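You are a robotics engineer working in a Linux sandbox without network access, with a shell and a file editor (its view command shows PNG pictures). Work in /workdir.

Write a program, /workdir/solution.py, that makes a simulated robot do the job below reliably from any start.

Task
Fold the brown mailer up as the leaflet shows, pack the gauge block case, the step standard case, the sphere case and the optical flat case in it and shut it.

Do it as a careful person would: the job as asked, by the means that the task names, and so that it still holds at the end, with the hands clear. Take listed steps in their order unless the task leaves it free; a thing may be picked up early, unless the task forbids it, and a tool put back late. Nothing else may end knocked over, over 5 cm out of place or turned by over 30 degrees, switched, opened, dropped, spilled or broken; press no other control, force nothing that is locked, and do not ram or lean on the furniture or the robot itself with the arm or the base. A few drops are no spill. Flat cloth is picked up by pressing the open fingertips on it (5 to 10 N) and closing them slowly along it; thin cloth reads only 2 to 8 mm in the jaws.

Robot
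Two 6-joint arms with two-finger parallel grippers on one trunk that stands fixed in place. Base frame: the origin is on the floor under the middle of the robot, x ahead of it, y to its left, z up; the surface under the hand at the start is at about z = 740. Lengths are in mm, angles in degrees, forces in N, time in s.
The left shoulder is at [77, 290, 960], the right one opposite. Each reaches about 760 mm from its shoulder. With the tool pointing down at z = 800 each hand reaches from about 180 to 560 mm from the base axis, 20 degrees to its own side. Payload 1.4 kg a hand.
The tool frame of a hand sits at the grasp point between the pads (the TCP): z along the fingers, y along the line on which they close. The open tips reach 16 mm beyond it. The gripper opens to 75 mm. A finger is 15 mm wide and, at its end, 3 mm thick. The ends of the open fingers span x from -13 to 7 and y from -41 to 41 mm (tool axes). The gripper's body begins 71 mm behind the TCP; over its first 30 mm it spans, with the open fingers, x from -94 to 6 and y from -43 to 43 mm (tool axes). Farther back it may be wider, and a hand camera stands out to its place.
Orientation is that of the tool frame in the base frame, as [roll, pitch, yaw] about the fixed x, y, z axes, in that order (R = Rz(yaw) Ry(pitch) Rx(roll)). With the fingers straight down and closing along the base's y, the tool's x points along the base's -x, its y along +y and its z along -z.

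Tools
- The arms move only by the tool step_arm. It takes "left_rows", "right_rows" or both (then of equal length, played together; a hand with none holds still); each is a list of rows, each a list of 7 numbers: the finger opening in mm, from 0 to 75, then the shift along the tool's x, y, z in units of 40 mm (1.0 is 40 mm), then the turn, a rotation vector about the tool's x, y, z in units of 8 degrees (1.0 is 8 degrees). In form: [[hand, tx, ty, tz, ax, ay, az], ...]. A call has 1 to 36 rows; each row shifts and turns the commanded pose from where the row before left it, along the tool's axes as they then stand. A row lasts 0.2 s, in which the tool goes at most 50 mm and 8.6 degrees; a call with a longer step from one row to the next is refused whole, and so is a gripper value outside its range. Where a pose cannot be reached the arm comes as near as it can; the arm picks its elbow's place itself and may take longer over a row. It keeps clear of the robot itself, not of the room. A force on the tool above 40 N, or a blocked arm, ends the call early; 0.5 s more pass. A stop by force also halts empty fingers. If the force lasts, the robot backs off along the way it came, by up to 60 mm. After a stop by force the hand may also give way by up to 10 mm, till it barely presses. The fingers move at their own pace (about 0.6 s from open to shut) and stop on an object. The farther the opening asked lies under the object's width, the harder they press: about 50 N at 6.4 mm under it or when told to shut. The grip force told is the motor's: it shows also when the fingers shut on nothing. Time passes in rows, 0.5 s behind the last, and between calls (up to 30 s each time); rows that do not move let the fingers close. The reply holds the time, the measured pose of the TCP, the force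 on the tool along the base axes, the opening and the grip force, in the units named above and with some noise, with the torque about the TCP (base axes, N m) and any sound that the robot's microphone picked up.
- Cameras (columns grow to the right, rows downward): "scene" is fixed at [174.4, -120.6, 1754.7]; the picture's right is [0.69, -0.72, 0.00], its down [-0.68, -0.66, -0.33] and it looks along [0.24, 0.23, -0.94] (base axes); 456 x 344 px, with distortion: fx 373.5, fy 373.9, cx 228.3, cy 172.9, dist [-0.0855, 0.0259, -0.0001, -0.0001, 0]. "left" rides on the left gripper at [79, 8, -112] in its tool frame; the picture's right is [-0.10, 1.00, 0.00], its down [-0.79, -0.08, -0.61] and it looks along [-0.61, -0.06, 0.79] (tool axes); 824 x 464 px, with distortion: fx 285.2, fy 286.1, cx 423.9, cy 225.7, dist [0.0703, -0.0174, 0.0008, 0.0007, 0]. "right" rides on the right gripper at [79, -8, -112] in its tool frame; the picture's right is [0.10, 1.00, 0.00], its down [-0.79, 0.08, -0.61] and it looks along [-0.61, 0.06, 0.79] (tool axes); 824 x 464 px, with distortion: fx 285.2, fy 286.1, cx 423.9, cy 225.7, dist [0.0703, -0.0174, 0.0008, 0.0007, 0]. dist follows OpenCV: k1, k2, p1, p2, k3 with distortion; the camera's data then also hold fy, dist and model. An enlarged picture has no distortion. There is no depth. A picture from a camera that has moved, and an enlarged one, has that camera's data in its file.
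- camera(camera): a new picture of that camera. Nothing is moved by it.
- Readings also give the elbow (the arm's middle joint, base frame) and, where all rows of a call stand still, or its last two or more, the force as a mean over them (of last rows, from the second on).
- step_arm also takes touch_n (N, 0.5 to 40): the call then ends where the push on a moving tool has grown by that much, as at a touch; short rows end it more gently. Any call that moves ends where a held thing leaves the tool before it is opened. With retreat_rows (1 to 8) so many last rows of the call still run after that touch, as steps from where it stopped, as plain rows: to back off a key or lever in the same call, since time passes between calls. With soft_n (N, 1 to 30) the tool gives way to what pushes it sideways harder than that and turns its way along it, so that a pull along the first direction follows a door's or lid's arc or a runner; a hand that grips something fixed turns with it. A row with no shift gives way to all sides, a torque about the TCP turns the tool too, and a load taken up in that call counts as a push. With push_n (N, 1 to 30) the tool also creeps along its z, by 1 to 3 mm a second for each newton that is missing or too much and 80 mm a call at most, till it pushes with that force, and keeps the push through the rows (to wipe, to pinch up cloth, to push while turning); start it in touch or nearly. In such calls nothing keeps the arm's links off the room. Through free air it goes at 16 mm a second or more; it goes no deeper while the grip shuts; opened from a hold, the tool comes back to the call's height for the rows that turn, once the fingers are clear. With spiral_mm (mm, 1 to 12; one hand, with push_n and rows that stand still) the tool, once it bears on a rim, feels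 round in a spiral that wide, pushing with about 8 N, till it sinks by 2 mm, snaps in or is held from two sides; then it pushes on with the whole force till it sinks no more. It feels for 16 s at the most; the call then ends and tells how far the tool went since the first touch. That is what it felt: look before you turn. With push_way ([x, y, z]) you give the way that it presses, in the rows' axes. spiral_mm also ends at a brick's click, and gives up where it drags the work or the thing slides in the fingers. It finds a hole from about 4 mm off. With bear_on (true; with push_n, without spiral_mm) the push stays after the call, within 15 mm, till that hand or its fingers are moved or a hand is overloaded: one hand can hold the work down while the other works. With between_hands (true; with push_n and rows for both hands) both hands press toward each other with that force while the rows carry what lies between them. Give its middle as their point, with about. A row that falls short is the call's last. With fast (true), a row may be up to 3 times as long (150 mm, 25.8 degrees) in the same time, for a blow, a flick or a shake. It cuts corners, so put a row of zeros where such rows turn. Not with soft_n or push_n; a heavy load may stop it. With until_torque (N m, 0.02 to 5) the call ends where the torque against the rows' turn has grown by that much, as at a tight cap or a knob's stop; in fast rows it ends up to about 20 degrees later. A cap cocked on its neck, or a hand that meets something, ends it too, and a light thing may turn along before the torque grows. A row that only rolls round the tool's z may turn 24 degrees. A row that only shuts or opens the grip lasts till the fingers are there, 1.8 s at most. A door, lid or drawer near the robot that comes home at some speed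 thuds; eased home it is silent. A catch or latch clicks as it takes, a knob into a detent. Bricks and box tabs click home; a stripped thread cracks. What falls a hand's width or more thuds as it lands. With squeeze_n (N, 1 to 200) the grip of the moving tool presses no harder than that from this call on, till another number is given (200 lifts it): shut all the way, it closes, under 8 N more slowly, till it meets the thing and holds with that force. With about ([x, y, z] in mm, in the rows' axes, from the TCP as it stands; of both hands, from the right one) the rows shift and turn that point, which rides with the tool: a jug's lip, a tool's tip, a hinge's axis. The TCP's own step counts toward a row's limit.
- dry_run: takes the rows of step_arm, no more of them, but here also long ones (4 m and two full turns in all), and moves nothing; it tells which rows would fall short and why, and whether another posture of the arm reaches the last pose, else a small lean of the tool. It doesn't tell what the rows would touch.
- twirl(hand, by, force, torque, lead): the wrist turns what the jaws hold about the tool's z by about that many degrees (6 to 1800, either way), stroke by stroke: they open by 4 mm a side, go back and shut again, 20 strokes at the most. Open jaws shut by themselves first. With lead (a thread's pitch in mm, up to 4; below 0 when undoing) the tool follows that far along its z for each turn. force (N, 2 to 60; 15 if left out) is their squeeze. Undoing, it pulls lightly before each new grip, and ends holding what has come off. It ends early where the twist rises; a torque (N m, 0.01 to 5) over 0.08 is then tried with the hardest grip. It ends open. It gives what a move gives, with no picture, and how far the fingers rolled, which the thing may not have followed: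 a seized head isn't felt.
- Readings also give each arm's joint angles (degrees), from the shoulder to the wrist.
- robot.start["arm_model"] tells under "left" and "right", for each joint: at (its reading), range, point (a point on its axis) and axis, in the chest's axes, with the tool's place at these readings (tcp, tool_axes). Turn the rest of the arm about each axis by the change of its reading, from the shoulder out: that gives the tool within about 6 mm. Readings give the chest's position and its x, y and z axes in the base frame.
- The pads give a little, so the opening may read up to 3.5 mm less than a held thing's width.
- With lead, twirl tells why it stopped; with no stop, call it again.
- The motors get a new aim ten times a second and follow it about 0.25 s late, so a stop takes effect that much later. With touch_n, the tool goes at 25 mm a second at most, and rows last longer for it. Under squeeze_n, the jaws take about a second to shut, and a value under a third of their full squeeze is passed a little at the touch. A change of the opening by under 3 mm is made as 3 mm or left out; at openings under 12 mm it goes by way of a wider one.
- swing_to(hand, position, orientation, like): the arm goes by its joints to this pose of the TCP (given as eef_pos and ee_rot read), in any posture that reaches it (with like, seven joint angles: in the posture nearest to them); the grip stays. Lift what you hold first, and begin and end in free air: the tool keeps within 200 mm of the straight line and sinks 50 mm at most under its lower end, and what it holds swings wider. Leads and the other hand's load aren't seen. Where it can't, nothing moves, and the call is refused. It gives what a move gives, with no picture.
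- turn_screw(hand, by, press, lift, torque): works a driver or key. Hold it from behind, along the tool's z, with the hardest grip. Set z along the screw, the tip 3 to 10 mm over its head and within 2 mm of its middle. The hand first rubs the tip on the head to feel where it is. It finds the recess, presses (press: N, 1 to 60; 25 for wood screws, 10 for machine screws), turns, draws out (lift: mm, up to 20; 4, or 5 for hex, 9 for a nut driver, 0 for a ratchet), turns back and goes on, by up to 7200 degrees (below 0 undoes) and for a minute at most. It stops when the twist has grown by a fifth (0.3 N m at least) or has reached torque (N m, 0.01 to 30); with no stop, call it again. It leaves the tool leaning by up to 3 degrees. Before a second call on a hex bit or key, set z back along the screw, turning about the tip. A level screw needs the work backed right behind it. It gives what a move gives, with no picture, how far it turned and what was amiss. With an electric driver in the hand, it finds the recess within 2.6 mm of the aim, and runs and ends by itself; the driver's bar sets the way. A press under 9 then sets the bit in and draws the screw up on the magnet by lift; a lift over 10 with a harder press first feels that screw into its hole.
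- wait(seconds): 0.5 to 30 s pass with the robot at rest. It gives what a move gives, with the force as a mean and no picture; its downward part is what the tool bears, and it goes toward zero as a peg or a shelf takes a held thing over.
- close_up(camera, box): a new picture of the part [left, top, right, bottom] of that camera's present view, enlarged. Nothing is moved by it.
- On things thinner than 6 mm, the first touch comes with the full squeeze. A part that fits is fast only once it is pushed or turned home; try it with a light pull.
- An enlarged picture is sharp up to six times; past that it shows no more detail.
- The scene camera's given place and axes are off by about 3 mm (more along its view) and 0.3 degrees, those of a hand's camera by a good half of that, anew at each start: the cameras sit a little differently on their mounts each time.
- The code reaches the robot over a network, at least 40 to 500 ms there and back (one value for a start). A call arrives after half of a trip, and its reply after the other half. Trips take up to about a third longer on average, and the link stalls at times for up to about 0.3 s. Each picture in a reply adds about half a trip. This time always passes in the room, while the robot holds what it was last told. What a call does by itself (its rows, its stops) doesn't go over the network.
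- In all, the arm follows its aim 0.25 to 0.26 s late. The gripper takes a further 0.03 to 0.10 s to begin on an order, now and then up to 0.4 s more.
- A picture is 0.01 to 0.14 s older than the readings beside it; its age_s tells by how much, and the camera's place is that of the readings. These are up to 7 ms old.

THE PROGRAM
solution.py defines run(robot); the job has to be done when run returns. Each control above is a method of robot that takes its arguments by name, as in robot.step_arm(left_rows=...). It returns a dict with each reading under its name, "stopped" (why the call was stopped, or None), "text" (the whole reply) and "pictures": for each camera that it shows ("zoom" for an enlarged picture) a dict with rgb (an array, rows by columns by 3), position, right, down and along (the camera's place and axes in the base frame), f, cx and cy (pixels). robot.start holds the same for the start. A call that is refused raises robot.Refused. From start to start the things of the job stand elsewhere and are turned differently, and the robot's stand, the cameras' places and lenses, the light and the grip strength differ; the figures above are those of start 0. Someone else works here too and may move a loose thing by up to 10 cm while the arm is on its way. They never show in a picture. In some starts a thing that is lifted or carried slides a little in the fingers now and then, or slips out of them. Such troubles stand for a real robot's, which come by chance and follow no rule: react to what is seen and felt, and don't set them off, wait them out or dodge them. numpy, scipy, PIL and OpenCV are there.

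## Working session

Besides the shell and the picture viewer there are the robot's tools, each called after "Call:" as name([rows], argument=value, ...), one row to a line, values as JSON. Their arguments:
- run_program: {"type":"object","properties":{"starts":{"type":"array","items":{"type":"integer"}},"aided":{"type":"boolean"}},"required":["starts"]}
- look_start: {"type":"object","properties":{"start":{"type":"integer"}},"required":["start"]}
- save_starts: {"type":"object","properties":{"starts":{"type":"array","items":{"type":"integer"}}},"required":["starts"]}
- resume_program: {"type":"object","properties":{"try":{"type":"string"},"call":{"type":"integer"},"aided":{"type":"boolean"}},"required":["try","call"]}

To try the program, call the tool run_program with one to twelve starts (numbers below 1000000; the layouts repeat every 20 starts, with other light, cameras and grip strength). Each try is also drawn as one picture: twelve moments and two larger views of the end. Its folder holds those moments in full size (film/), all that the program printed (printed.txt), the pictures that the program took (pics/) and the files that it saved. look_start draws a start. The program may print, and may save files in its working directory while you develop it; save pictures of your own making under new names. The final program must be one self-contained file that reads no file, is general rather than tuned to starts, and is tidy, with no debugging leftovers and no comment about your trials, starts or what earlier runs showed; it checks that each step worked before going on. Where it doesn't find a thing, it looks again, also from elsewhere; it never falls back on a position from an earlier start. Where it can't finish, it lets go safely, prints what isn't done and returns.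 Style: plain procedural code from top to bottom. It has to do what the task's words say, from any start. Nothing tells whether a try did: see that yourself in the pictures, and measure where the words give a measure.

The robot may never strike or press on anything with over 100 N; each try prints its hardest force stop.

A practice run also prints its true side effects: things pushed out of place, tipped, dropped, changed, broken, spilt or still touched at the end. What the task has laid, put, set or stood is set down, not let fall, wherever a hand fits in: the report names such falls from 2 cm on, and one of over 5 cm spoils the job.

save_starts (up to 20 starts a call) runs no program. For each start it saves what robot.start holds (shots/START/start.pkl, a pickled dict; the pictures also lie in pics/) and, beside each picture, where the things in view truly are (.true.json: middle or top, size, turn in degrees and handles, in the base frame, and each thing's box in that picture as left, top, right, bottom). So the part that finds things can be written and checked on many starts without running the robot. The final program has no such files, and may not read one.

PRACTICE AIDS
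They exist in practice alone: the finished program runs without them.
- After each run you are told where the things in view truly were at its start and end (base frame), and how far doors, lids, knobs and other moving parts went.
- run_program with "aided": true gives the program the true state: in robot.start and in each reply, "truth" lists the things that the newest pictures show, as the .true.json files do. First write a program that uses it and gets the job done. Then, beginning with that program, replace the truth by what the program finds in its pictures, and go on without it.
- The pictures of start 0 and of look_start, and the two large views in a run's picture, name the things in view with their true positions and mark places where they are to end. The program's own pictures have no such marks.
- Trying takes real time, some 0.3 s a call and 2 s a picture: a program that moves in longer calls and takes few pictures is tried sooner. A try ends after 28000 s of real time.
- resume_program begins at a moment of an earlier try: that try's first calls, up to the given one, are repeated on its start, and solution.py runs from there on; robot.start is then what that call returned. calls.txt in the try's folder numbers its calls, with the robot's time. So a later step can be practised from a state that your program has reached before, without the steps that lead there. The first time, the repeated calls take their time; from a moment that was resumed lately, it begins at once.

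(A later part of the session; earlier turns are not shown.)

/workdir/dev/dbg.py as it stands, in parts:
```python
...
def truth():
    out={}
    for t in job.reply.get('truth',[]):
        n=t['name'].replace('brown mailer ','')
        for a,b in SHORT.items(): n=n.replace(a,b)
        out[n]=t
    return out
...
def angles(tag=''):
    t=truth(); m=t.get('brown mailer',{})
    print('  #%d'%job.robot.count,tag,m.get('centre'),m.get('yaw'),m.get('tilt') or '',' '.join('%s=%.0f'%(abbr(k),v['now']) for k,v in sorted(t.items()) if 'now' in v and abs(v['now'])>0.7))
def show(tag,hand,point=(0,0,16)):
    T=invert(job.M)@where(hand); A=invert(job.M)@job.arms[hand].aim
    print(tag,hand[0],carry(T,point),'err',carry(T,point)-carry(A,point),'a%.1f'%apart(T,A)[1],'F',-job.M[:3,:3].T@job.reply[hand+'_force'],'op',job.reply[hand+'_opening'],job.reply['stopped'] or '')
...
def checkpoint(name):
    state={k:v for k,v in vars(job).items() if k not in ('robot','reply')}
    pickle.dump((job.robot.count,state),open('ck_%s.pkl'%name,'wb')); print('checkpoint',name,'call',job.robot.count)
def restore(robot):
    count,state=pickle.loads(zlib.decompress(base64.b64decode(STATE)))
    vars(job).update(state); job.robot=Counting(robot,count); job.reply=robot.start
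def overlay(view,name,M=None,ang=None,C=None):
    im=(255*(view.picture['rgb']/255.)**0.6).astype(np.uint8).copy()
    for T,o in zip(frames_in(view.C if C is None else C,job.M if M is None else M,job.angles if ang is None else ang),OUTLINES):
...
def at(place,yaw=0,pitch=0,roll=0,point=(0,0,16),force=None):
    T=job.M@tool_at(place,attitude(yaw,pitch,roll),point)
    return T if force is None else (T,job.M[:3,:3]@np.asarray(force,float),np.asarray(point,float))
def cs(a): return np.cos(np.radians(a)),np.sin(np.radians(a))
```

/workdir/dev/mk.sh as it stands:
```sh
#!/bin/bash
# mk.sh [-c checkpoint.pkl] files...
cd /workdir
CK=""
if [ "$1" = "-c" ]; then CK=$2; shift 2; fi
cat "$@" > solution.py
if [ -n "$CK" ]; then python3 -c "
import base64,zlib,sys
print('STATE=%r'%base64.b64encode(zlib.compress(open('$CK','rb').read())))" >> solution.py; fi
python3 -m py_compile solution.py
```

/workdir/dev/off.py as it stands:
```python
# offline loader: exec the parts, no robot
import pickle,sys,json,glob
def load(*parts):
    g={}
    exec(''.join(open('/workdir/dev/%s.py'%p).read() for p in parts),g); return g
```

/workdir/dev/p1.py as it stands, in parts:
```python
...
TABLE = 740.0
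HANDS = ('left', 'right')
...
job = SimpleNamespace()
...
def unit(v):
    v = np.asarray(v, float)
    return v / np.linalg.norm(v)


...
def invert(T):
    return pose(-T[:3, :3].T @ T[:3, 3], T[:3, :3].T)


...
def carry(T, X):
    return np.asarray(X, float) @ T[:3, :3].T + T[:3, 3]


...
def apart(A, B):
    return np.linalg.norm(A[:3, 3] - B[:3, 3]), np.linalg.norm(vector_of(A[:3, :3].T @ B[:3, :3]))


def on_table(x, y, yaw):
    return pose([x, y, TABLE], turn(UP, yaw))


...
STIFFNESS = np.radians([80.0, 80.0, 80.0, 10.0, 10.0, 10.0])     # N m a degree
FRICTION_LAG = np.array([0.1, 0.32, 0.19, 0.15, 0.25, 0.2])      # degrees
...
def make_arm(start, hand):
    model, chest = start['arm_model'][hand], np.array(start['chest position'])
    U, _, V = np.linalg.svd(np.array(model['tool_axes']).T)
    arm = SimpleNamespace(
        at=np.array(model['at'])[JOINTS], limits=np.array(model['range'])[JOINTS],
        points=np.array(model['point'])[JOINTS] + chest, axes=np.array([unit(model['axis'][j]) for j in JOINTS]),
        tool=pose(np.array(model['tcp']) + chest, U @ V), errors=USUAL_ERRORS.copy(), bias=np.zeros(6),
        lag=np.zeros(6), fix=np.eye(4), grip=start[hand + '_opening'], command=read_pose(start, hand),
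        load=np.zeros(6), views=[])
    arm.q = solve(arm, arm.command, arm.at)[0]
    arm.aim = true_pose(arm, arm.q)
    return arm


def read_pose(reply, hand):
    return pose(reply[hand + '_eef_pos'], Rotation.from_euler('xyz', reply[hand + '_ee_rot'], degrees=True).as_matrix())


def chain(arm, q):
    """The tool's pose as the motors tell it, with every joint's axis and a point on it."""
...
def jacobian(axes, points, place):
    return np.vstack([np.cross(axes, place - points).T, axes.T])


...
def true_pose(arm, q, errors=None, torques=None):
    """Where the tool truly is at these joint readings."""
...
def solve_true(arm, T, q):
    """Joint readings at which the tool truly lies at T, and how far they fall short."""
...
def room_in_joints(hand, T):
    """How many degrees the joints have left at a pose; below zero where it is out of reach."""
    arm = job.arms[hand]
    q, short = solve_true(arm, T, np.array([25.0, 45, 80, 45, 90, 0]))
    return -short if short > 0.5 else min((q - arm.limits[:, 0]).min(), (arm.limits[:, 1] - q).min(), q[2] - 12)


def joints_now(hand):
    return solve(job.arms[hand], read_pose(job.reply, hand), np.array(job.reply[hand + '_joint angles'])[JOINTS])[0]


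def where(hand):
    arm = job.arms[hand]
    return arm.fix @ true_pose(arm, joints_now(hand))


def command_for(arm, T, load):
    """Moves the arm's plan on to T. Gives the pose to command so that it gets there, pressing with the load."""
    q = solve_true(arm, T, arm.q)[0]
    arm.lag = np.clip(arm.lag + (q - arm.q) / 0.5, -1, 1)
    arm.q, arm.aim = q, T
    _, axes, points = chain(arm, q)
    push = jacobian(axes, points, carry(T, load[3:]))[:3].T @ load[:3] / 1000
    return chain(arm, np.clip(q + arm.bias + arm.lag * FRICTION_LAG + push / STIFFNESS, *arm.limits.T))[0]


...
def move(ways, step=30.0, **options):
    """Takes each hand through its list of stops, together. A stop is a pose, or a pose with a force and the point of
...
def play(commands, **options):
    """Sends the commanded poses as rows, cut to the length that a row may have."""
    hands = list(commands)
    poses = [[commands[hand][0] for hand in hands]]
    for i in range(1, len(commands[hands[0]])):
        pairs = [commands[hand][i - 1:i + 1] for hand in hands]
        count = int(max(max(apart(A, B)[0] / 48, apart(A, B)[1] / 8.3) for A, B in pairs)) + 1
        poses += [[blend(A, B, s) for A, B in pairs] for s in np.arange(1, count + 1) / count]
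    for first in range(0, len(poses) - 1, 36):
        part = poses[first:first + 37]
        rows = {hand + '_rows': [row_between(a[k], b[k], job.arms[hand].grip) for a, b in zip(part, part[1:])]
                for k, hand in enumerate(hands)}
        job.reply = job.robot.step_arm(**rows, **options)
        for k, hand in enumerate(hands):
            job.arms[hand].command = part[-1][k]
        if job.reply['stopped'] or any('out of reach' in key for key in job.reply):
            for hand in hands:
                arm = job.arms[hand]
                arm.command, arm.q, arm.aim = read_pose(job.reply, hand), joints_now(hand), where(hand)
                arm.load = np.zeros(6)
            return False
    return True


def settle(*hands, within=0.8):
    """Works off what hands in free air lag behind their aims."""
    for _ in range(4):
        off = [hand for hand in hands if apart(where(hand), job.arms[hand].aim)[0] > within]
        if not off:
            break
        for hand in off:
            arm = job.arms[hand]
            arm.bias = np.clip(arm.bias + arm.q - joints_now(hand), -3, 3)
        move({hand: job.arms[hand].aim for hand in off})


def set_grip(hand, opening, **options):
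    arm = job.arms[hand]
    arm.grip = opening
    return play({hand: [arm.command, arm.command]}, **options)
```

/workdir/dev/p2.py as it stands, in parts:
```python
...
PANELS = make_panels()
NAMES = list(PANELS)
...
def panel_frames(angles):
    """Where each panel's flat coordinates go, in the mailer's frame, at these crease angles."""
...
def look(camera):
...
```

View /workdir/pics/t.png

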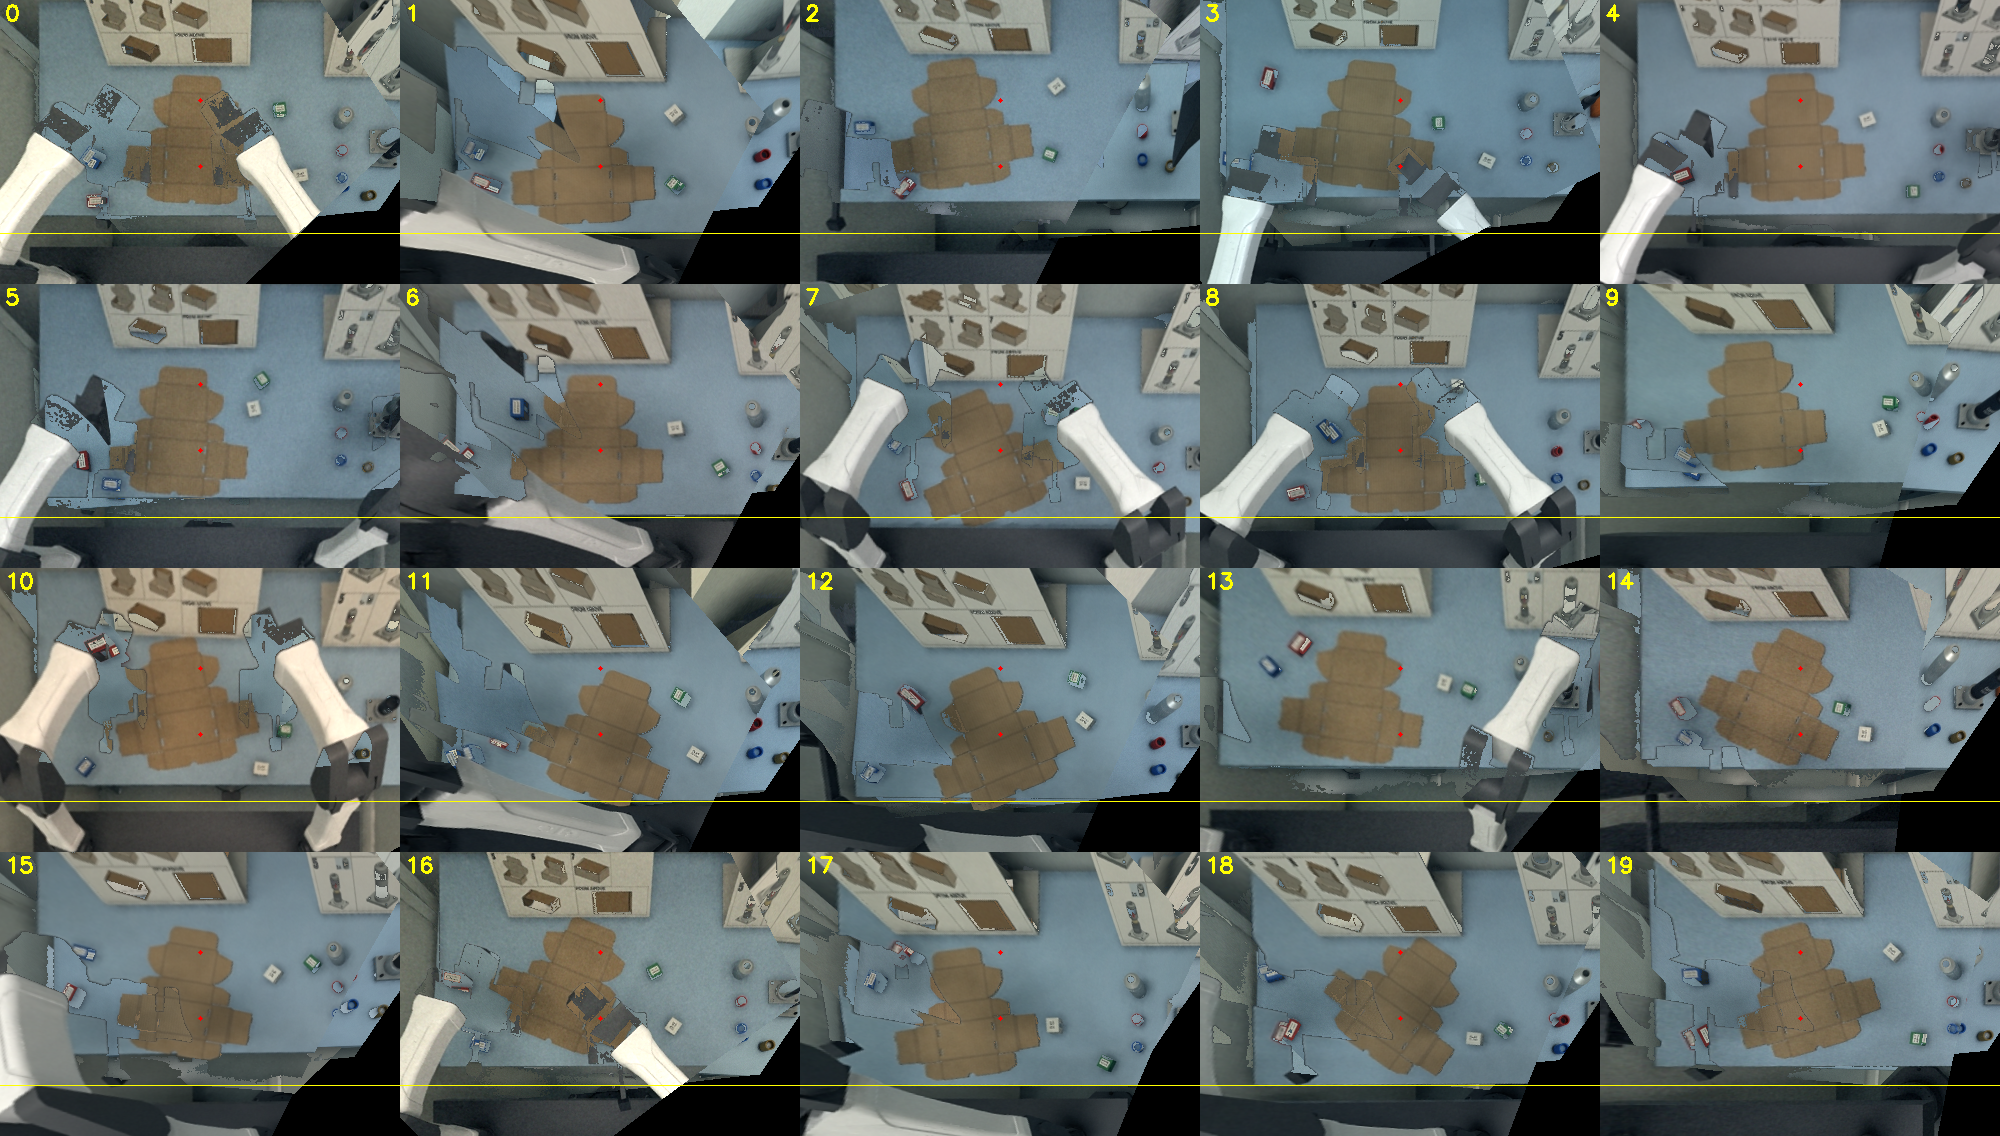

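```bash
cd /workdir; cat > dev/geo.py <<'EOF'

# ================= offline geometry (dev only)
from scipy.spatial import cKDTree
def _poly_pts(poly,h):
    poly=np.array(poly,float); pts=[np.linspace(a,b,max(1,int(np.linalg.norm(b-a)/h*1.5)),endpoint=False) for a,b in zip(poly,np.roll(poly,-1,0))]
    lo,hi=poly.min(0),poly.max(0)
    g=[(x,y) for x in np.arange(lo[0],hi[0],h) for y in np.arange(lo[1],hi[1],h) if cv2.pointPolygonTest(poly.astype(np.float32),(x,y),False)>0]
    return np.vstack(pts+([np.array(g)] if g else []))
def _box(x,y,z,h=8):
    ax=[np.linspace(a,b,max(2,int((b-a)/h)+2)) for a,b in (x,y,z)]
    G=np.stack(np.meshgrid(*ax,indexing='ij'),-1); m=np.ones(G.shape[:3],bool); m[1:-1,1:-1,1:-1]=False
    return G[m]
def _cyl(a,b,r,h=10):
    a,b=np.array(a,float),np.array(b,float); d=unit(b-a); e=unit(np.cross(d,[.3,.5,.8])); f=np.cross(d,e)
    ph=np.linspace(0,2*np.pi,int(6.3*r/h)+2,endpoint=False); ring=np.outer(np.cos(ph),e)+np.outer(np.sin(ph),f)
    return np.vstack([p+r*ring for p in np.linspace(a,b,int(np.linalg.norm(b-a)/h)+2)]+[a+r/2*ring,b+r/2*ring])
_F=_poly_pts([(6,16),(-6,16),(-22,-8),(-52,-35),(-90,-52),(-90,-62),(6,-62)],5)
_FT=np.interp(-_F[:,1],[-16,10,35,55],[2.7,8,18,27])
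_BODY=np.vstack([_box((-94,7),(-48,48),(-85,-62)),_cyl((-44,0,-85),(-44,0,-135),30),_box((-20,95),(-12,12),(-135,-118)),_box((66,98),(-22,22),(-140,-105))])
def finger_pts(op): return np.vstack([np.c_[_F[:,0],s*(op/2+t),_F[:,1]] for s in (1,-1) for t in (0*_FT,_FT)])
def hand_pts(T,op): return carry(T,np.vstack([finger_pts(op),_BODY]))
def arm_pts(hand,q):
    T,ax,pt=chain(job.arms[hand],q); z=ax[5]*np.sign(ax[5]@T[:3,2]); w=pt[5]-z*35; out=unit(pt[4]-w)
    return np.vstack([_cyl(pt[5],pt[5]-z*62,31),_cyl(w,w+out*85,31),_cyl(pt[3]-ax[3]*36,pt[3]+ax[3]*36,33),_cyl(pt[3],w+out*60,28),_cyl(pt[3],pt[2]+(pt[3]-pt[2])*.1,36,16)])
PANEL_PTS={n:_poly_pts(PANELS[n][3],5) for n in NAMES}
def card_pts(ang,M=None):
    fr=panel_frames(ang); M=job.M if M is None else M
    return {n:carry(M@fr[n],np.c_[p,np.full(len(p),1.5)]) for n,p in PANEL_PTS.items()}
def gap(A,B): return cKDTree(A).query(B,distance_upper_bound=150)[0].min()
Q0=np.array([25.0,45,80,45,90,0])
def examine(poses,ang=None,ops={},quiet=False,tag=''):
    """poses: hand -> stop. prints joints, room, clearances."""
    res={}; clouds={}; cmd={}
    for h,stop in poses.items():
        T,F,pt=stop if isinstance(stop,tuple) else (stop,np.zeros(3),np.zeros(3))
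        a=job.arms[h]; q,short=solve_true(a,T,Q0); _,ax,P=chain(a,q)
        dq=jacobian(ax,P,carry(T,pt))[:3].T@F/1000/STIFFNESS; qc=q+dq
        room=-short if short>.5 else min(min((x-a.limits[:,0]).min(),(a.limits[:,1]-x).min(),x[2]-12) for x in (q,qc))
        H=hand_pts(T,ops.get(h,0)); A=arm_pts(h,q); clouds[h]=np.vstack([H,A]); Tc=chain(a,qc)[0]
        cmd[h]=(hand_pts(Tc,ops.get(h,0)),arm_pts(h,qc))
        far=np.linalg.norm(H-carry(T,(0,0,16)),axis=1)>ops.get(h,0)/2+14
        r=dict(q=q,room=room,off=apart(Tc,T),table=clouds[h][np.r_[far,np.ones(len(A),bool)]][:,2].min()-TABLE,minx=min(clouds[h][:len(H)+400,0].min(),cmd[h][0][:,0].min()))
        if ang is not None:
            tr=cKDTree(clouds[h]); tf=cKDTree(clouds[h][np.r_[far,np.ones(len(A),bool)]])
            r['card']={n:round(tf.query(p,distance_upper_bound=60)[0].min()-1.5) for n,p in card_pts(ang).items() if tf.query(p,distance_upper_bound=14)[0].min()<14}
        res[h]=r
    if len(poses)==2:
        res['hands']=gap(clouds['left'],clouds['right']); res['cmd']=min(gap(cmd['left'][1],np.vstack(cmd['right'])),gap(cmd['right'][1],np.vstack(cmd['left'])))
    if not quiet:
        print(tag,*['%s q%s room %.0f off %.0f/%.0f tab %.0f x %.0f %s |'%(h[0],res[h]['q'].round().astype(int).tolist(),res[h]['room'],*res[h]['off'],res[h]['table'],res[h]['minx'],res[h].get('card','')) for h in poses],*['%s %.0f'%(k,min(res[k],999)) for k in ('hands','cmd') if k in res])
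    res['clouds']=clouds
    return res
def draw(res,ang,size=420,scale=0.85):
    """three views in the mailer's frame: from the front, from the left, from above"""
    Mi=invert(job.M); ims=[]
    fr=panel_frames(ang)
    for ax in (((0,-1,0),(0,0,-1),(0,0,110)),((-1,0,0),(0,0,-1),(20,0,110)),((0,-1,0),(-1,0,0),(20,0,0))):
        im=np.full((size,size,3),255,np.uint8); A=np.array(ax[:2],float); P=lambda X:((X-ax[2])@A.T*scale+size/2)
        for h,c in (('left',(230,150,150)),('right',(150,200,150))):
            if h in res['clouds']:
                for p in P(carry(Mi,res['clouds'][h])).astype(int): cv2.circle(im,tuple(p.tolist()),1,c,-1)
        for n in NAMES:
            o=np.array(PANELS[n][3],float); cv2.polylines(im,[(P(carry(fr[n],np.c_[o,np.full(len(o),1.5)]))*8).astype(np.int32)],True,(0,60,140),1,cv2.LINE_AA,shift=3)
        ims.append(im)
    return np.hstack(ims)
def offline(x=370,y=0,yaw=0):
    st=pickle.load(open('/workdir/shots/0/start.pkl','rb')); job.arms={h:make_arm(st,h) for h in HANDS}; job.M=on_table(x,y,yaw); job.angles={}
EOF
cat > /tmp/a.py <<'EOF'
import sys,re; sys.path.insert(0,'/workdir/dev')
from off import *
globals().update(load('p1','p2','dbg','geo'))
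offline(402,20,-2)
tip=(3,0,16); pad=(3,-37.5,16)
ims=[]
r=examine({'left':at([-111,25,0],-90,0,10,pad,[10,0,-4]),'right':at([25,25,3],90,35,0,(6,0,16),[-3,0,-25])},{},{'left':75},tag='e7 short')
r=examine({'left':at([-118,25,0],-90,0,10,pad,[0,0,-3]),'right':at([25,25,3],90,35,0,(6,0,16),[0,0,-5])},{},{'left':75},tag='e7 short2')
r=examine({'left':at([-120,25,15],-90,0,10,pad),'right':at([25,25,15],90,35,0,(6,0,16))},{},{'left':75},tag='e7 ok')
r=examine({'left':at([-89,35,4],-90,30,10,pad),'right':at([44,23,3],90,40,-10,(6,0,16))},{},{'left':75},tag='e7 touch');ims.append(draw(r,{}))
r=examine({'left':at([-42,6,49],-90,12,20,pad),'right':at([46,-1,4],90,20,12,tip)},{},{'left':75},tag='e7c short')
for hy,hp,hr in ((90,25,0),(70,25,0),(45,25,0),(90,30,10)):
  r=examine({'left':at([-111,40,0],-90,25,15,pad,[10,0,-4]),'right':at([45,0,3],hy,hp,hr,tip,[-3,0,-22])},{},{'left':75},tag=str((hy,hp,hr)))
ims.append(draw(r,{}))
cv2.imwrite('pics/t.png',np.vstack(ims))
EOF
python3 /tmp/a.py
```

```text
e7 short l q[51, 38, 106, 30, 97, -41] room 58 off 69/14 tab 19 x 249 {} | r q[37, 50, 86, 20, 63, -45] room 56 off 153/28 tab 14 x 302 {'floor': 11} | hands 1 cmd 1
e7 short2 l q[52, 37, 107, 29, 97, -40] room 59 off 1/1 tab 19 x 242 {} | r q[37, 50, 86, 20, 63, -45] room 61 off 22/4 tab 14 x 371 {'floor': 11} | hands 7 cmd 10
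e7 ok l q[52, 35, 107, 32, 97, -40] room 56 off 6/1 tab 34 x 240 {} | r q[37, 49, 86, 21, 63, -45] room 61 off 8/1 tab 26 x 378 {} | hands 9 cmd 16
e7 touch l q[36, 26, 128, 0, 70, -54] room 47 off 6/1 tab 24 x 266 {} | r q[36, 46, 97, 2, 64, -47] room 62 off 8/1 tab 12 x 375 {'floor': 10} | hands 2 cmd 22
e7c short l q[45, 30, 106, 21, 94, -49] room 67 off 7/1 tab 70 x 299 {} | r q[35, 72, 40, 65, 66, -51] room 23 off 7/1 tab 14 x 415 {'floor': 11, 'back': 11} | hands 2 cmd 3
(90, 25, 0) l q[42, 23, 135, -5, 79, -51] room 40 off 77/15 tab 20 x 236 {} | r q[36, 54, 75, 35, 70, -49] room 45 off 119/21 tab 14 x 338 {'floor': 11, 'back': 12} | hands 31 cmd 2
(70, 25, 0) l q[42, 23, 135, -5, 79, -51] room 40 off 77/15 tab 20 x 236 {} | r q[37, 52, 81, 25, 77, -28] room 53 off 128/23 tab 14 x 313 {'floor': 11} | hands 32 cmd 1
(45, 25, 0) l q[42, 23, 135, -5, 79, -51] room 40 off 77/15 tab 20 x 236 {} | r q[39, 50, 84, 20, 87, -3] room 56 off 133/24 tab 14 x 268 {'floor': 11} | hands 19 cmd 2
(90, 30, 10) l q[42, 23, 135, -5, 79, -51] room 40 off 77/15 tab 20 x 236 {} | r q[32, 61, 64, 45, 59, -50] room 38 off 108/18 tab 12 x 364 {'floor': 9, 'back': 9} | hands 51 cmd 29
```

View /workdir/pics/t.png

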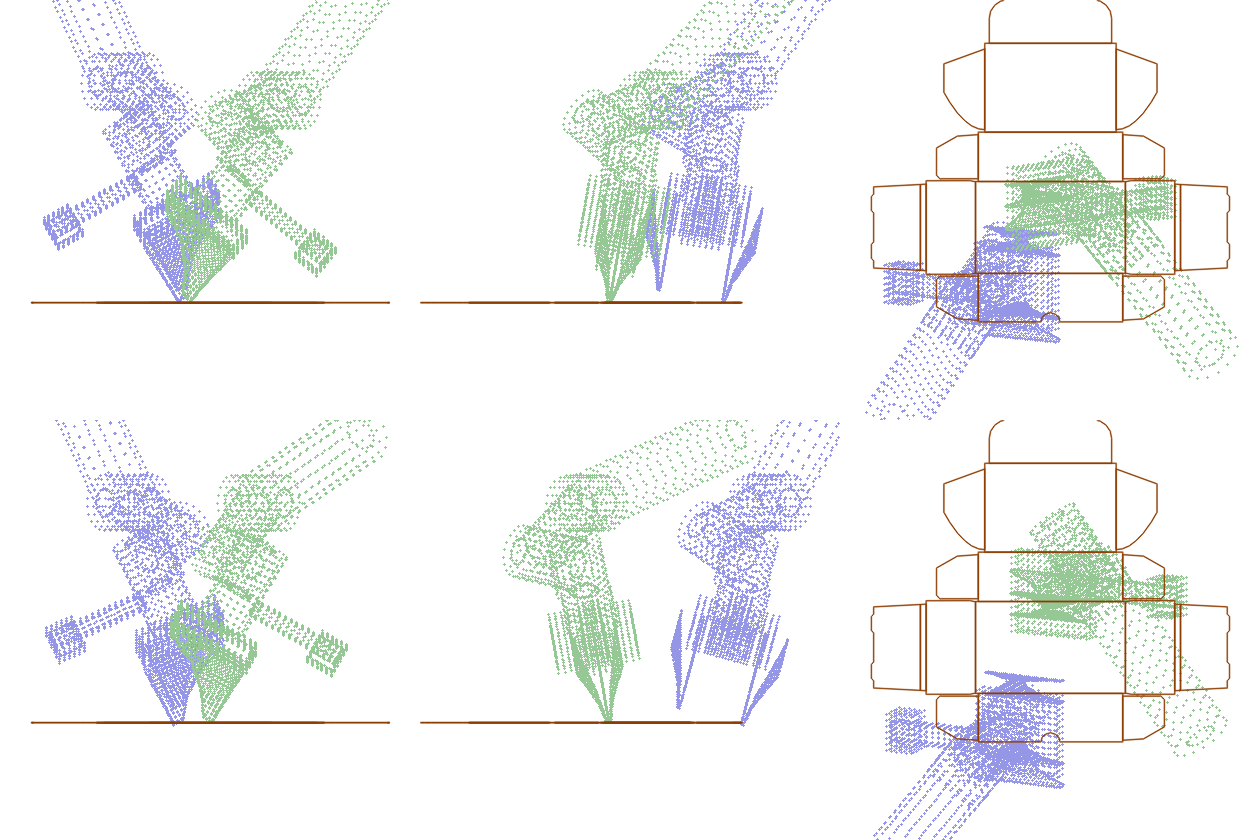

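```bash
cd /workdir; cat > dev/e7.py <<'EOF'
def run(robot):
    restore(robot)
    tip=(5,0,16); pad=(5,-37.5,16)
    hold=lambda w,F=None,v=5,u=45: at([u,v,w],90,27,10,tip,F)
    job.arms['left'].grip=75
    pry=lambda u,w,F=None,roll=12: at([u,30,w],-90,22,roll,pad,F)
    move({'right':[hold(120),hold(15)],'left':[pry(-125,120),pry(-120,15)]}); settle('left','right')
    look('left')
    move({'right':[hold(3),hold(3,[0,0,-8]),hold(3,[0,0,-16]),hold(3,[0,0,-19]),hold(3,[0,0,-22])],'left':[pry(-118,5),pry(-118,0,[0,0,-5])]}); show('down','left',pad); show('hold','right',tip)
    move({'right':[hold(3,[-2,0,-22])],'left':[pry(-111,0,[9,0,-4])]}); show('push','left',pad); show('hold','right',tip); angles()
    for ths in ((5,10,15),(22,30),(40,50)):
        way=[]
        for th in ths:
            c,s=cs(th); way.append(pry(-54-57*c,57*s,[6*c+2*s,0,-6*s+2*c],12+th/4))
        move({'left':way}); show(str(th),'left',pad); angles()
    look('scene'); look('left'); angles()
    move({'left':[pry(-120,60)],'right':hold(3,[0,0,-20])}); angles('released')
    move({'left':[pry(-130,100)],'right':[hold(3),hold(40),hold(40,v=-70,u=30),hold(3,v=-70,u=30),hold(3,[0,0,-10],v=-70,u=30),hold(3,[0,0,-15],v=-70,u=30),hold(3,[0,0,-20],v=-70,u=30)]})
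    checkpoint('pried')
    job.arms['left'].grip=0
    def p(th,r=48,off=5):
        c,s=cs(th); return at([-54-r*c-off*s,45,max(8,1.5+r*s-off*c)],-90,30,np.clip(80-th,0,30),tip)
    move({'left':[at([-130,45,90],-90,30,30,tip),at([-125,45,10],-90,30,30,tip)]})
    for top in (70,100,120,140,160,175):
        move({'left':[p(th) for th in range(10,top,10)]+[p(top)]*2}); show(str(top),'left',tip); angles()
        settle('left'); show(str(top),'left',tip); angles(); job.arms['left'].bias[:]=0
        move({'left':[p(th) for th in range(top,0,-10)]+[at([-125,45,10],-90,30,30,tip)]}); angles('released')
    robot.wait(seconds=20); look('left'); angles('later')
EOF
dev/mk.sh -c runs/011_start0/ck_cal.pkl dev/p1.py dev/p2.py dev/dbg.py dev/e7.py
```

```text
(no output)
```

Call:
resume_program(try="011_start0", call=40, aided=true)

```text
start 0: the program ran to its end; ended at 190 s after 45 calls; force stops 0; side effects: cal box is still touched; picture: runs/019_start0/film.png
truly, at the start (base frame, mm): brown mailer middle [403.0, 18.0, 741.0], turned -92.0 degrees; gauge block case middle [297.0, 298.0, 750.0], turned -86.0 degrees; brown mailer inside top [407.0, 18.0, 743.0], turned -92.0 degrees; step standard case middle [411.0, 315.0, 749.0], turned 153.0 degrees; sphere case middle [566.0, -237.0, 752.0], turned 96.0 degrees; optical flat case middle [372.0, -298.0, 749.0], turned -82.0 degrees; brown mailer right front ear middle [317.0, -87.0, 741.0], turned to -0.0 degrees (shut 90.0, open 0.0); brown mailer right wall top middle [397.0, -132.0, 741.0], turned to 0.0 degrees (shut 90.0, open 0.0); brown mailer right inner wall middle [395.0, -163.0, 741.0], turned to 0.0 degrees (shut 90.0, open 0.0); brown mailer right outer wall middle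 [398.0, -99.0, 741.0], turned to -0.0 degrees (shut 90.0, open 0.0); brown mailer left front ear middle [326.0, 130.0, 741.0], turned to -0.0 degrees (shut 90.0, open 0.0); brown mailer front wall middle [321.0, 22.0, 741.0], turned to 0.0 degrees (shut 90.0, open 0.0); brown mailer left outer wall middle [408.0, 136.0, 741.0], turned to -0.0 degrees (shut 90.0, open 0.0); brown mailer left wall top middle [410.0, 168.0, 741.0], turned to 0.0 degrees (shut 90.0, open 0.0); brown mailer left inner wall middle [411.0, 200.0, 741.0], turned to 0.0 degrees (shut 90.0, open 0.0); brown mailer right back ear middle [480.0, -94.0, 741.0], turned to 0.0 degrees (shut 90.0, open 0.0)
truly, at the end (base frame, mm): brown mailer middle [404.0, 18.0, 741.0], turned -92.0 degrees; gauge block case middle [297.0, 298.0, 750.0], turned -86.0 degrees; brown mailer inside top [408.0, 18.0, 743.0], turned -92.0 degrees; step standard case middle [411.0, 315.0, 749.0], turned 153.0 degrees; sphere case middle [566.0, -237.0, 752.0], turned 96.0 degrees; optical flat case middle [372.0, -298.0, 749.0], turned -82.0 degrees; brown mailer right outer wall middle [399.0, -99.0, 742.0], turned to 0.1 degrees (shut 90.0, open 0.0); brown mailer right back ear middle [481.0, -94.0, 742.0], turned to 0.1 degrees (shut 90.0, open 0.0); brown mailer front wall middle [321.0, 22.0, 742.0], turned to 0.4 degrees (shut 90.0, open 0.0); brown mailer right wall top middle [397.0, -131.0, 742.0], turned to -0.0 degrees (shut 90.0, open 0.0); brown mailer left front ear middle [327.0, 130.0, 742.0], turned to 0.0 degrees (shut 90.0, open 0.0); brown mailer back wall middle [487.0, 15.0, 741.0], turned to 0.0 degrees (shut 90.0, open 0.0); brown mailer right inner wall middle [396.0, -163.0, 742.0], turned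 to -0.0 degrees (shut 90.0, open 0.0); brown mailer right front ear middle [318.0, -87.0, 742.0], turned to 0.0 degrees (shut 90.0, open 0.0); brown mailer right lid wing middle [564.0, -87.0, 742.0], turned to 0.0 degrees (shut 90.0, open 0.0); brown mailer lid middle [568.0, 11.0, 742.0], turned to -0.0 degrees (shut 90.0, open 0.0)
truly, parts that move: brown mailer right front ear turns from 90 (shut) to 0 (open) degrees: -0 at the start, -0 to -0 on the way, 0 at the end; brown mailer right wall top turns from 90 (shut) to 0 (open) degrees: 0 at the start, 0 to 0 on the way, -0 at the end; brown mailer right inner wall turns from 90 (shut) to 0 (open) degrees: 0 at the start, 0 to 0 on the way, -0 at the end; brown mailer right outer wall turns from 90 (shut) to 0 (open) degrees: -0 at the start, -0 to 0.1 on the way, 0.1 at the end; brown mailer left front ear turns from 90 (shut) to 0 (open) degrees: -0 at the start, -0 to -0 on the way, 0 at the end; brown mailer front wall turns from 90 (shut) to 0 (open) degrees: 0 at the start, -0.1 to 0.4 on the way, 0.4 at the end; brown mailer left outer wall turns from 90 (shut) to 0 (open) degrees: -0 at the start, -0 to 0.1 on the way, 0.1 at the end; brown mailer left wall top turns from 90 (shut) to 0 (open) degrees: 0 at the start, 0 to 0 on the way, -0 at the end
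down l [-121.9   34.4    1.3] err [-3.9  4.4  1.3] a1.1 F [-0.   0.3 -4.4] op 74.6 
hold r [47.   1.4 -0.1] err [ 2.  -3.6 -3.1] a1.8 F [ -0.1  -0.9 -21.2] op 0.0 
push l [-52.5  21.3  20. ] err [58.5 -8.7 20. ] a12.6 F [-0.2 -0.6 -0.9] op 74.6 
hold r [45.1  0.6 -0.9] err [ 0.1 -4.4 -3.9] a2.0 F [ -1.6   0.1 -21. ] op 0.0 
  #48  [404.0, 18.0, 742.0] -92.0  
15 l [-57.9  15.5  41.3] err [ 51.2 -14.5  26.6] a11.3 F [-0.9  1.   1.3] op 74.6 
  #49  [404.0, 18.0, 742.0] -92.0  
30 l [-59.5  20.4  52.2] err [43.9 -9.6 23.7] a9.8 F [ 0.6 -0.6  0.4] op 74.6 
  #50  [404.0, 18.0, 742.0] -92.0  
50 l [-61.3  29.2  58.8] err [29.3 -0.8 15.2] a6.7 F [-0.8  0.3  0.2] op 74.6 
  #51  [404.0, 18.0, 742.0] -92.0  
  #53  [404.0, 18.0, 742.0] -92.0  
  #54 released [404.0, 18.0, 742.0] -92.0  
checkpoint pried call 55
70 l [-74.8  45.   47.9] err [0.4 0.  3. ] a0.7 F [ 0.2  0.3 -0.7] op 0.0 
  #57  [404.0, 18.0, 741.0] -92.0  
70 l [-73.8  45.3  44.2] err [ 1.3  0.3 -0.7] a0.3 F [ 0.3 -0.4  0.1] op 0.0 
  #61  [404.0, 18.0, 741.0] -92.0  
  #62 released [404.0, 18.0, 741.0] -92.0  
100 l [-51.5  46.4  49. ] err [-0.9  1.4 -0.7] a0.2 F [ 0.3 -0.3 -0.5] op 0.0 
  #63  [404.0, 18.0, 741.0] -92.0  
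100 l [-50.2  45.2  49.8] err [0.4 0.2 0.1] a0.1 F [ 0.5 -0.1  0.3] op 0.0 
  #64  [404.0, 18.0, 741.0] -92.0  
  #65 released [404.0, 18.0, 741.0] -92.0  
120 l [-34.6  46.   45.7] err [-0.3  1.   0.2] a0.2 F [ 1.6 -0.1  0.7] op 0.0 
  #66  [404.0, 18.0, 741.0] -92.0  
120 l [-34.1  44.9  45.8] err [ 0.3 -0.1  0.3] a0.1 F [ 0.2  0.2 -0.5] op 0.0 
  #67  [404.0, 18.0, 741.0] -92.0  
  #68 released [404.0, 18.0, 741.0] -92.0  
140 l [-20.   46.   35.6] err [ 0.4  1.  -0.5] a0.4 F [ 1.3 -1.2 -0.4] op 0.0 
  #69  [404.0, 18.0, 741.0] -92.0  
140 l [-20.2  45.4  36. ] err [ 0.2  0.4 -0.1] a0.1 F [ 1.2 -0.7  0.5] op 0.0 
  #70  [404.0, 18.0, 741.0] -92.0  
  #71 released [404.0, 18.0, 741.0] -92.0  
160 l [-11.1  46.   23. ] err [-0.5  1.   0.4] a0.5 F [ 1.   0.  -0.3] op 0.0 
  #72  [404.0, 18.0, 741.0] -92.0  
160 l [-9.6 45.1 21.6] err [ 1.   0.1 -1. ] a0.3 F [-0.5 -0.1  1. ] op 0.0 
  #76  [404.0, 18.0, 741.0] -92.0  
  #77 released [404.0, 18.0, 741.0] -92.0  
175 l [-6.8 44.3 11.9] err [-0.2 -0.7  1.2] a0.3 F [-1.5  0.3 -0.2] op 0.0 
  #78  [404.0, 18.0, 741.0] -92.0  
175 l [-6.8 44.3 10.7] err [-0.2 -0.7  0. ] a0.2 F [ 1.5 -0.9 -0.8] op 0.0 
  #82  [404.0, 18.0, 741.0] -92.0  
  #83 released [404.0, 18.0, 741.0] -92.0  
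  #84 later [404.0, 18.0, 741.0] -92.0
```

```bash
cd /workdir; python3 - <<'EOF'
s=open('dev/e7.py').read()
s=s.replace("""    move({'right':[hold(3,[-2,0,-22])],'left':[pry(-111,0,[9,0,-4])]}); show""","""    move({'left':[pry(-113,0,[1,0,-6]),pry(-109,0,[2,0,-6]),pry(-109,0,[3,0,-6])]}); show('slide','left',pad)
    move({'right':[hold(3,[-2,0,-22])],'left':[pry(-111,0,[5,0,-6]),pry(-111,0,[7,0,-5]),pry(-111,0,[9,0,-4])]}); show""")
s=s.replace("    look('scene'); look('left'); angles()\n","    if truth()['front']['now']<10: return\n    look('scene'); look('left'); angles()\n")
open('dev/e7.py','w').write(s)
EOF
dev/mk.sh -c runs/011_start0/ck_cal.pkl dev/p1.py dev/p2.py dev/dbg.py dev/e7.py
```

```text
(no output)
```

Call:
resume_program(try="011_start0", call=40, aided=true)

```text
start 0: the program ran to its end; ended at 95 s after 12 calls; force stops 0; side effects: cal box is still touched; picture: runs/020_start0/film.png
truly, at the start (base frame, mm): brown mailer middle [403.0, 18.0, 741.0], turned -92.0 degrees; gauge block case middle [297.0, 298.0, 750.0], turned -86.0 degrees; brown mailer inside top [407.0, 18.0, 743.0], turned -92.0 degrees; step standard case middle [411.0, 315.0, 749.0], turned 153.0 degrees; sphere case middle [566.0, -237.0, 752.0], turned 96.0 degrees; optical flat case middle [372.0, -298.0, 749.0], turned -82.0 degrees; brown mailer right front ear middle [317.0, -87.0, 741.0], turned to -0.0 degrees (shut 90.0, open 0.0); brown mailer right wall top middle [397.0, -132.0, 741.0], turned to 0.0 degrees (shut 90.0, open 0.0); brown mailer right inner wall middle [395.0, -163.0, 741.0], turned to 0.0 degrees (shut 90.0, open 0.0); brown mailer right outer wall middle [398.0, -99.0, 741.0], turned to -0.0 degrees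 (shut 90.0, open 0.0); brown mailer left front ear middle [326.0, 130.0, 741.0], turned to -0.0 degrees (shut 90.0, open 0.0); brown mailer front wall middle [321.0, 22.0, 741.0], turned to 0.0 degrees (shut 90.0, open 0.0); brown mailer left outer wall middle [408.0, 136.0, 741.0], turned to -0.0 degrees (shut 90.0, open 0.0); brown mailer left wall top middle [410.0, 168.0, 741.0], turned to 0.0 degrees (shut 90.0, open 0.0); brown mailer left inner wall middle [411.0, 200.0, 741.0], turned to 0.0 degrees (shut 90.0, open 0.0); brown mailer right back ear middle [480.0, -94.0, 741.0], turned to 0.0 degrees (shut 90.0, open 0.0)
truly, at the end (base frame, mm): brown mailer middle [405.0, 19.0, 742.0], turned -93.0 degrees; gauge block case middle [297.0, 298.0, 750.0], turned -86.0 degrees; brown mailer inside top [409.0, 18.0, 743.0], turned -93.0 degrees; step standard case middle [411.0, 315.0, 749.0], turned 153.0 degrees; sphere case middle [566.0, -237.0, 752.0], turned 96.0 degrees; optical flat case middle [372.0, -298.0, 749.0], turned -82.0 degrees; brown mailer back wall middle [489.0, 14.0, 742.0], turned to 0.1 degrees (shut 90.0, open 0.0); brown mailer front wall middle [323.0, 23.0, 742.0], turned to -0.1 degrees (shut 90.0, open 0.0); brown mailer left back ear middle [493.0, 122.0, 742.0], turned to 0.0 degrees (shut 90.0, open 0.0); brown mailer lid middle [570.0, 9.0, 742.0], turned to -0.1 degrees (shut 90.0, open 0.0); brown mailer right back ear middle [481.0, -95.0, 742.0], turned to 0.1 degrees (shut 90.0, open 0.0); brown mailer left outer wall middle [412.0, 136.0, 742.0], turned to 0.4 degrees (shut 90.0, open 0.0); brown mailer left front ear middle [330.0, 132.0, 742.0], turned to 0.0 degrees (shut 90.0, open 0.0); brown mailer right outer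 wall middle [399.0, -99.0, 742.0], turned to 0.1 degrees (shut 90.0, open 0.0); brown mailer left lid wing middle [576.0, 107.0, 742.0], turned to -0.0 degrees (shut 90.0, open 0.0); brown mailer left wall top middle [414.0, 168.0, 742.0], turned to 0.0 degrees (shut 90.0, open 0.0)
truly, parts that move: brown mailer right front ear turns from 90 (shut) to 0 (open) degrees: -0 at the start, -0 to 0.1 on the way, 0.1 at the end; brown mailer right wall top turns from 90 (shut) to 0 (open) degrees: 0 at the start, 0 to 0 on the way, 0 at the end; brown mailer right inner wall turns from 90 (shut) to 0 (open) degrees: 0 at the start, 0 to 0 on the way, 0 at the end; brown mailer right outer wall turns from 90 (shut) to 0 (open) degrees: -0 at the start, -0 to 0.1 on the way, 0.1 at the end; brown mailer left front ear turns from 90 (shut) to 0 (open) degrees: -0 at the start, -0 to -0 on the way, 0 at the end; brown mailer front wall turns from 90 (shut) to 0 (open) degrees: 0 at the start, -0.1 to 0 on the way, -0.1 at the end; brown mailer left outer wall turns from 90 (shut) to 0 (open) degrees: -0 at the start, -0 to 0.4 on the way, 0.4 at the end; brown mailer left wall top turns from 90 (shut) to 0 (open) degrees: 0 at the start, 0 to 0 on the way, 0 at the end
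down l [-122.3   33.9    1.2] err [-4.3  3.9  1.2] a1.0 F [ 0.2  0.2 -4.3] op 74.6 
hold r [47.1  1.2 -0.1] err [ 2.1 -3.8 -3.1] a1.6 F [ -0.1  -0.4 -22. ] op 0.0 
slide l [-119.8   34.3    0.8] err [-10.8   4.3   0.8] a2.3 F [ 5.4 -1.1 -6.8] op 75.0 
push l [-102.5   32.4    3. ] err [8.5 2.4 3. ] a2.0 F [ 6.5 -0.1 -0.5] op 75.0 
hold r [46.6  1.7 -0.1] err [ 1.6 -3.3 -3.1] a1.9 F [ -1.4  -0.9 -20.7] op 0.0 
  #49  [405.0, 19.0, 741.0] -93.0  
15 l [-59.6  17.2  40.9] err [ 49.4 -12.8  26.2] a11.0 F [-0.8  0.2  0.6] op 74.6 
  #50  [405.0, 19.0, 742.0] -93.0  
30 l [-60.1  22.2  51.3] err [43.2 -7.8 22.8] a9.8 F [-0.4  0.9  0.5] op 74.6 
  #51  [405.0, 19.0, 742.0] -93.0  
50 l [-61.   29.2  57.7] err [29.7 -0.8 14.1] a6.7 F [-0.5 -0.6  0.3] op 74.6 
  #52  [405.0, 19.0, 742.0] -93.0
```

```bash
cd /workdir; cat > /tmp/a.py <<'EOF'
import sys,re; sys.path.insert(0,'/workdir/dev')
from off import *
globals().update(load('p1','p2','dbg','geo'))
for x,y in ((402,20),(330,0)):
  offline(x,y,0)
  for pitch in (0,15,30):
    for roll in (5,-25,-40):
      examine({'left':at([-46,50,3],-90,pitch,roll,(3,33,16),[0,0,-16])},{},{'left':66},tag=str((x,pitch,roll)))
EOF
python3 /tmp/a.py
```

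```text
(402, 0, 5) l q[48, 38, 108, 32, 93, -42] room 56 off 41/9 tab 18 x 235 {} |
(402, 0, -25) l q[39, 57, 72, 72, 74, -54] room 16 off 40/4 tab 19 x 294 {} |
(402, 0, -40) l q[35, 78, 34, 88, 67, -62] room -72 off 122/25 tab 15 x 303 {'floor': 12} |
(402, 15, 5) l q[42, 30, 121, 16, 81, -47] room 51 off 58/12 tab 19 x 223 {} |
(402, 15, -25) l q[33, 49, 86, 59, 63, -57] room 29 off 33/2 tab 20 x 293 {} |
(402, 15, -40) l q[30, 65, 60, 84, 57, -63] room 4 off 54/8 tab 15 x 303 {'floor': 12} |
(402, 30, 5) l q[36, 26, 132, 0, 68, -51] room 40 off 76/16 tab 16 x 213 {} |
(402, 30, -25) l q[27, 43, 98, 46, 51, -58] room 42 off 38/6 tab 17 x 289 {} |
(402, 30, -40) l q[25, 58, 76, 71, 46, -64] room 17 off 50/8 tab 13 x 302 {'floor': 10} |
(330, 0, 5) l q[59, 33, 115, 29, 93, -31] room 58 off 32/8 tab 18 x 169 {} |
(330, 0, -25) l q[47, 48, 89, 61, 71, -46] room 27 off 34/4 tab 19 x 222 {} |
(330, 0, -40) l q[43, 61, 69, 82, 63, -55] room 6 off 56/10 tab 15 x 231 {'floor': 12} |
(330, 15, 5) l q[54, 24, 130, 10, 84, -36] room 42 off 51/11 tab 19 x 159 {} |
(330, 15, -25) l q[42, 39, 103, 47, 61, -47] room 41 off 26/3 tab 20 x 221 {} |
(330, 15, -40) l q[38, 53, 85, 68, 53, -55] room 20 off 46/8 tab 15 x 231 {'floor': 12} |
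(330, 30, 5) l q[48, 19, 144, -9, 73, -39] room 29 off 74/16 tab 16 x 148 {} |
(330, 30, -25) l q[36, 33, 116, 31, 51, -47] room 49 off 35/7 tab 17 x 216 {} |
(330, 30, -40) l q[32, 46, 99, 53, 43, -55] room 35 off 42/8 tab 13 x 230 {'floor': 10} |
```

```bash
cd /workdir; python3 - <<'EOF'
s=open('dev/p1.py').read()
s=s.replace("""    arm = job.arms[hand]
    return arm.fix @ true_pose(arm, joints_now(hand))
""","""    arm = job.arms[hand]
    return arm.fix @ true_pose(arm, joints_now(hand) - arm.flex)
""")
s=s.replace("""    return chain(arm, np.clip(q + arm.bias + arm.lag * FRICTION_LAG + push / STIFFNESS, *arm.limits.T))[0]""",
"""    arm.flex = push * np.r_[0, arm.errors[18:22], 0]
    return chain(arm, np.clip(q + arm.bias + arm.lag * FRICTION_LAG + push / STIFFNESS + arm.flex, *arm.limits.T))[0]""")
s=s.replace("load=np.zeros(6), views=[])","load=np.zeros(6), flex=np.zeros(6), views=[])")
s=s.replace("""                arm.command, arm.q, arm.aim = read_pose(job.reply, hand), joints_now(hand), where(hand)
                arm.load = np.zeros(6)
""","""                arm.load, arm.flex = np.zeros(6), np.zeros(6)
                arm.command, arm.q, arm.aim = read_pose(job.reply, hand), joints_now(hand), where(hand)
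""")
s=s.replace("arm.bias + arm.q - joints_now(hand), -3, 3)","arm.bias + arm.q + arm.flex - joints_now(hand), -3, 3)")
open('dev/p1.py','w').write(s)
s=open('dev/dbg.py').read()
s=s.replace("job.reply=robot.start\n","job.reply=robot.start\n    for a in job.arms.values(): a.flex=getattr(a,'flex',np.zeros(6))\n")
open('dev/dbg.py','w').write(s)
EOF
cat > dev/e8.py <<'EOF'
def run(robot):
    restore(robot)
    tip=(6,0,16)
    job.arms['left'].grip=75
    far=lambda w,F=None,roll=4,op=75,u=-42: at([u,45,w],-90,22,roll,(5,op/2+1,16),F)
    both=lambda tag:(show(tag,'left',(5,job.reply['left_opening']/2+1,16)),show(tag,'left',(5,-job.reply['left_opening']/2-1,16)),print(job.reply['left_gripper_force']),angles())
    move({'left':[far(120),far(15)]}); settle('left')
    look('left')
    mid=lambda F,op=75:(far(3,None,3,op),job.M[:3,:3]@np.array(F,float),np.array([5,10,16.]))
    move({'left':[far(5),mid([0,0,-5]),mid([0,0,-10]),mid([0,0,-15]),mid([0,0,-20])]}); both('down')
    job.arms['left'].grip=55
    move({'left':[mid([0,0,-20],70)]*6},squeeze_n=7); both('shut')
    for roll in (-8,-20,-35):
        move({'left':[far(3,[0,0,-18],roll,job.reply['left_opening'],-44)]}); both(str(roll))
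    look('left')
    set_grip('left',75,squeeze_n=200); angles('open')
    move({'left':[far(3,None,-35,75),far(40,None,-35,75),far(100,None,0,75)]}); look('left'); angles('released')
    if truth()['front']['now']<5: return
    checkpoint('pried')
    job.arms['left'].grip=0
    hold=lambda w,F=None: at([30,-70,w],90,27,10,tip,F)
    def p(th,r=48,off=5):
        c,s=cs(th); return at([-54-r*c-off*s,45,max(8,1.5+r*s-off*c)],-90,30,np.clip(80-th,0,30),tip)
    move({'left':[at([-130,45,90],-90,30,30,tip),at([-125,45,8],-90,30,30,tip)],'right':[hold(120),hold(15)]}); settle('left','right')
    move({'right':[hold(3),hold(3,[0,0,-8]),hold(3,[0,0,-15]),hold(3,[0,0,-18])]})
    for top in (70,100,120,140,160,175):
        move({'left':[p(th) for th in range(10,top,10)]+[p(top)]*2}); show(str(top),'left',tip); angles()
        settle('left'); show(str(top),'left',tip); angles(); job.arms['left'].bias[:]=0
        move({'left':[p(th) for th in range(top,0,-10)]+[at([-125,45,10],-90,30,30,tip)]}); angles('released')
    robot.wait(seconds=20); look('left'); angles('later')
EOF
dev/mk.sh -c runs/011_start0/ck_cal.pkl dev/p1.py dev/p2.py dev/dbg.py dev/e8.py
```

```text
(no output)
```

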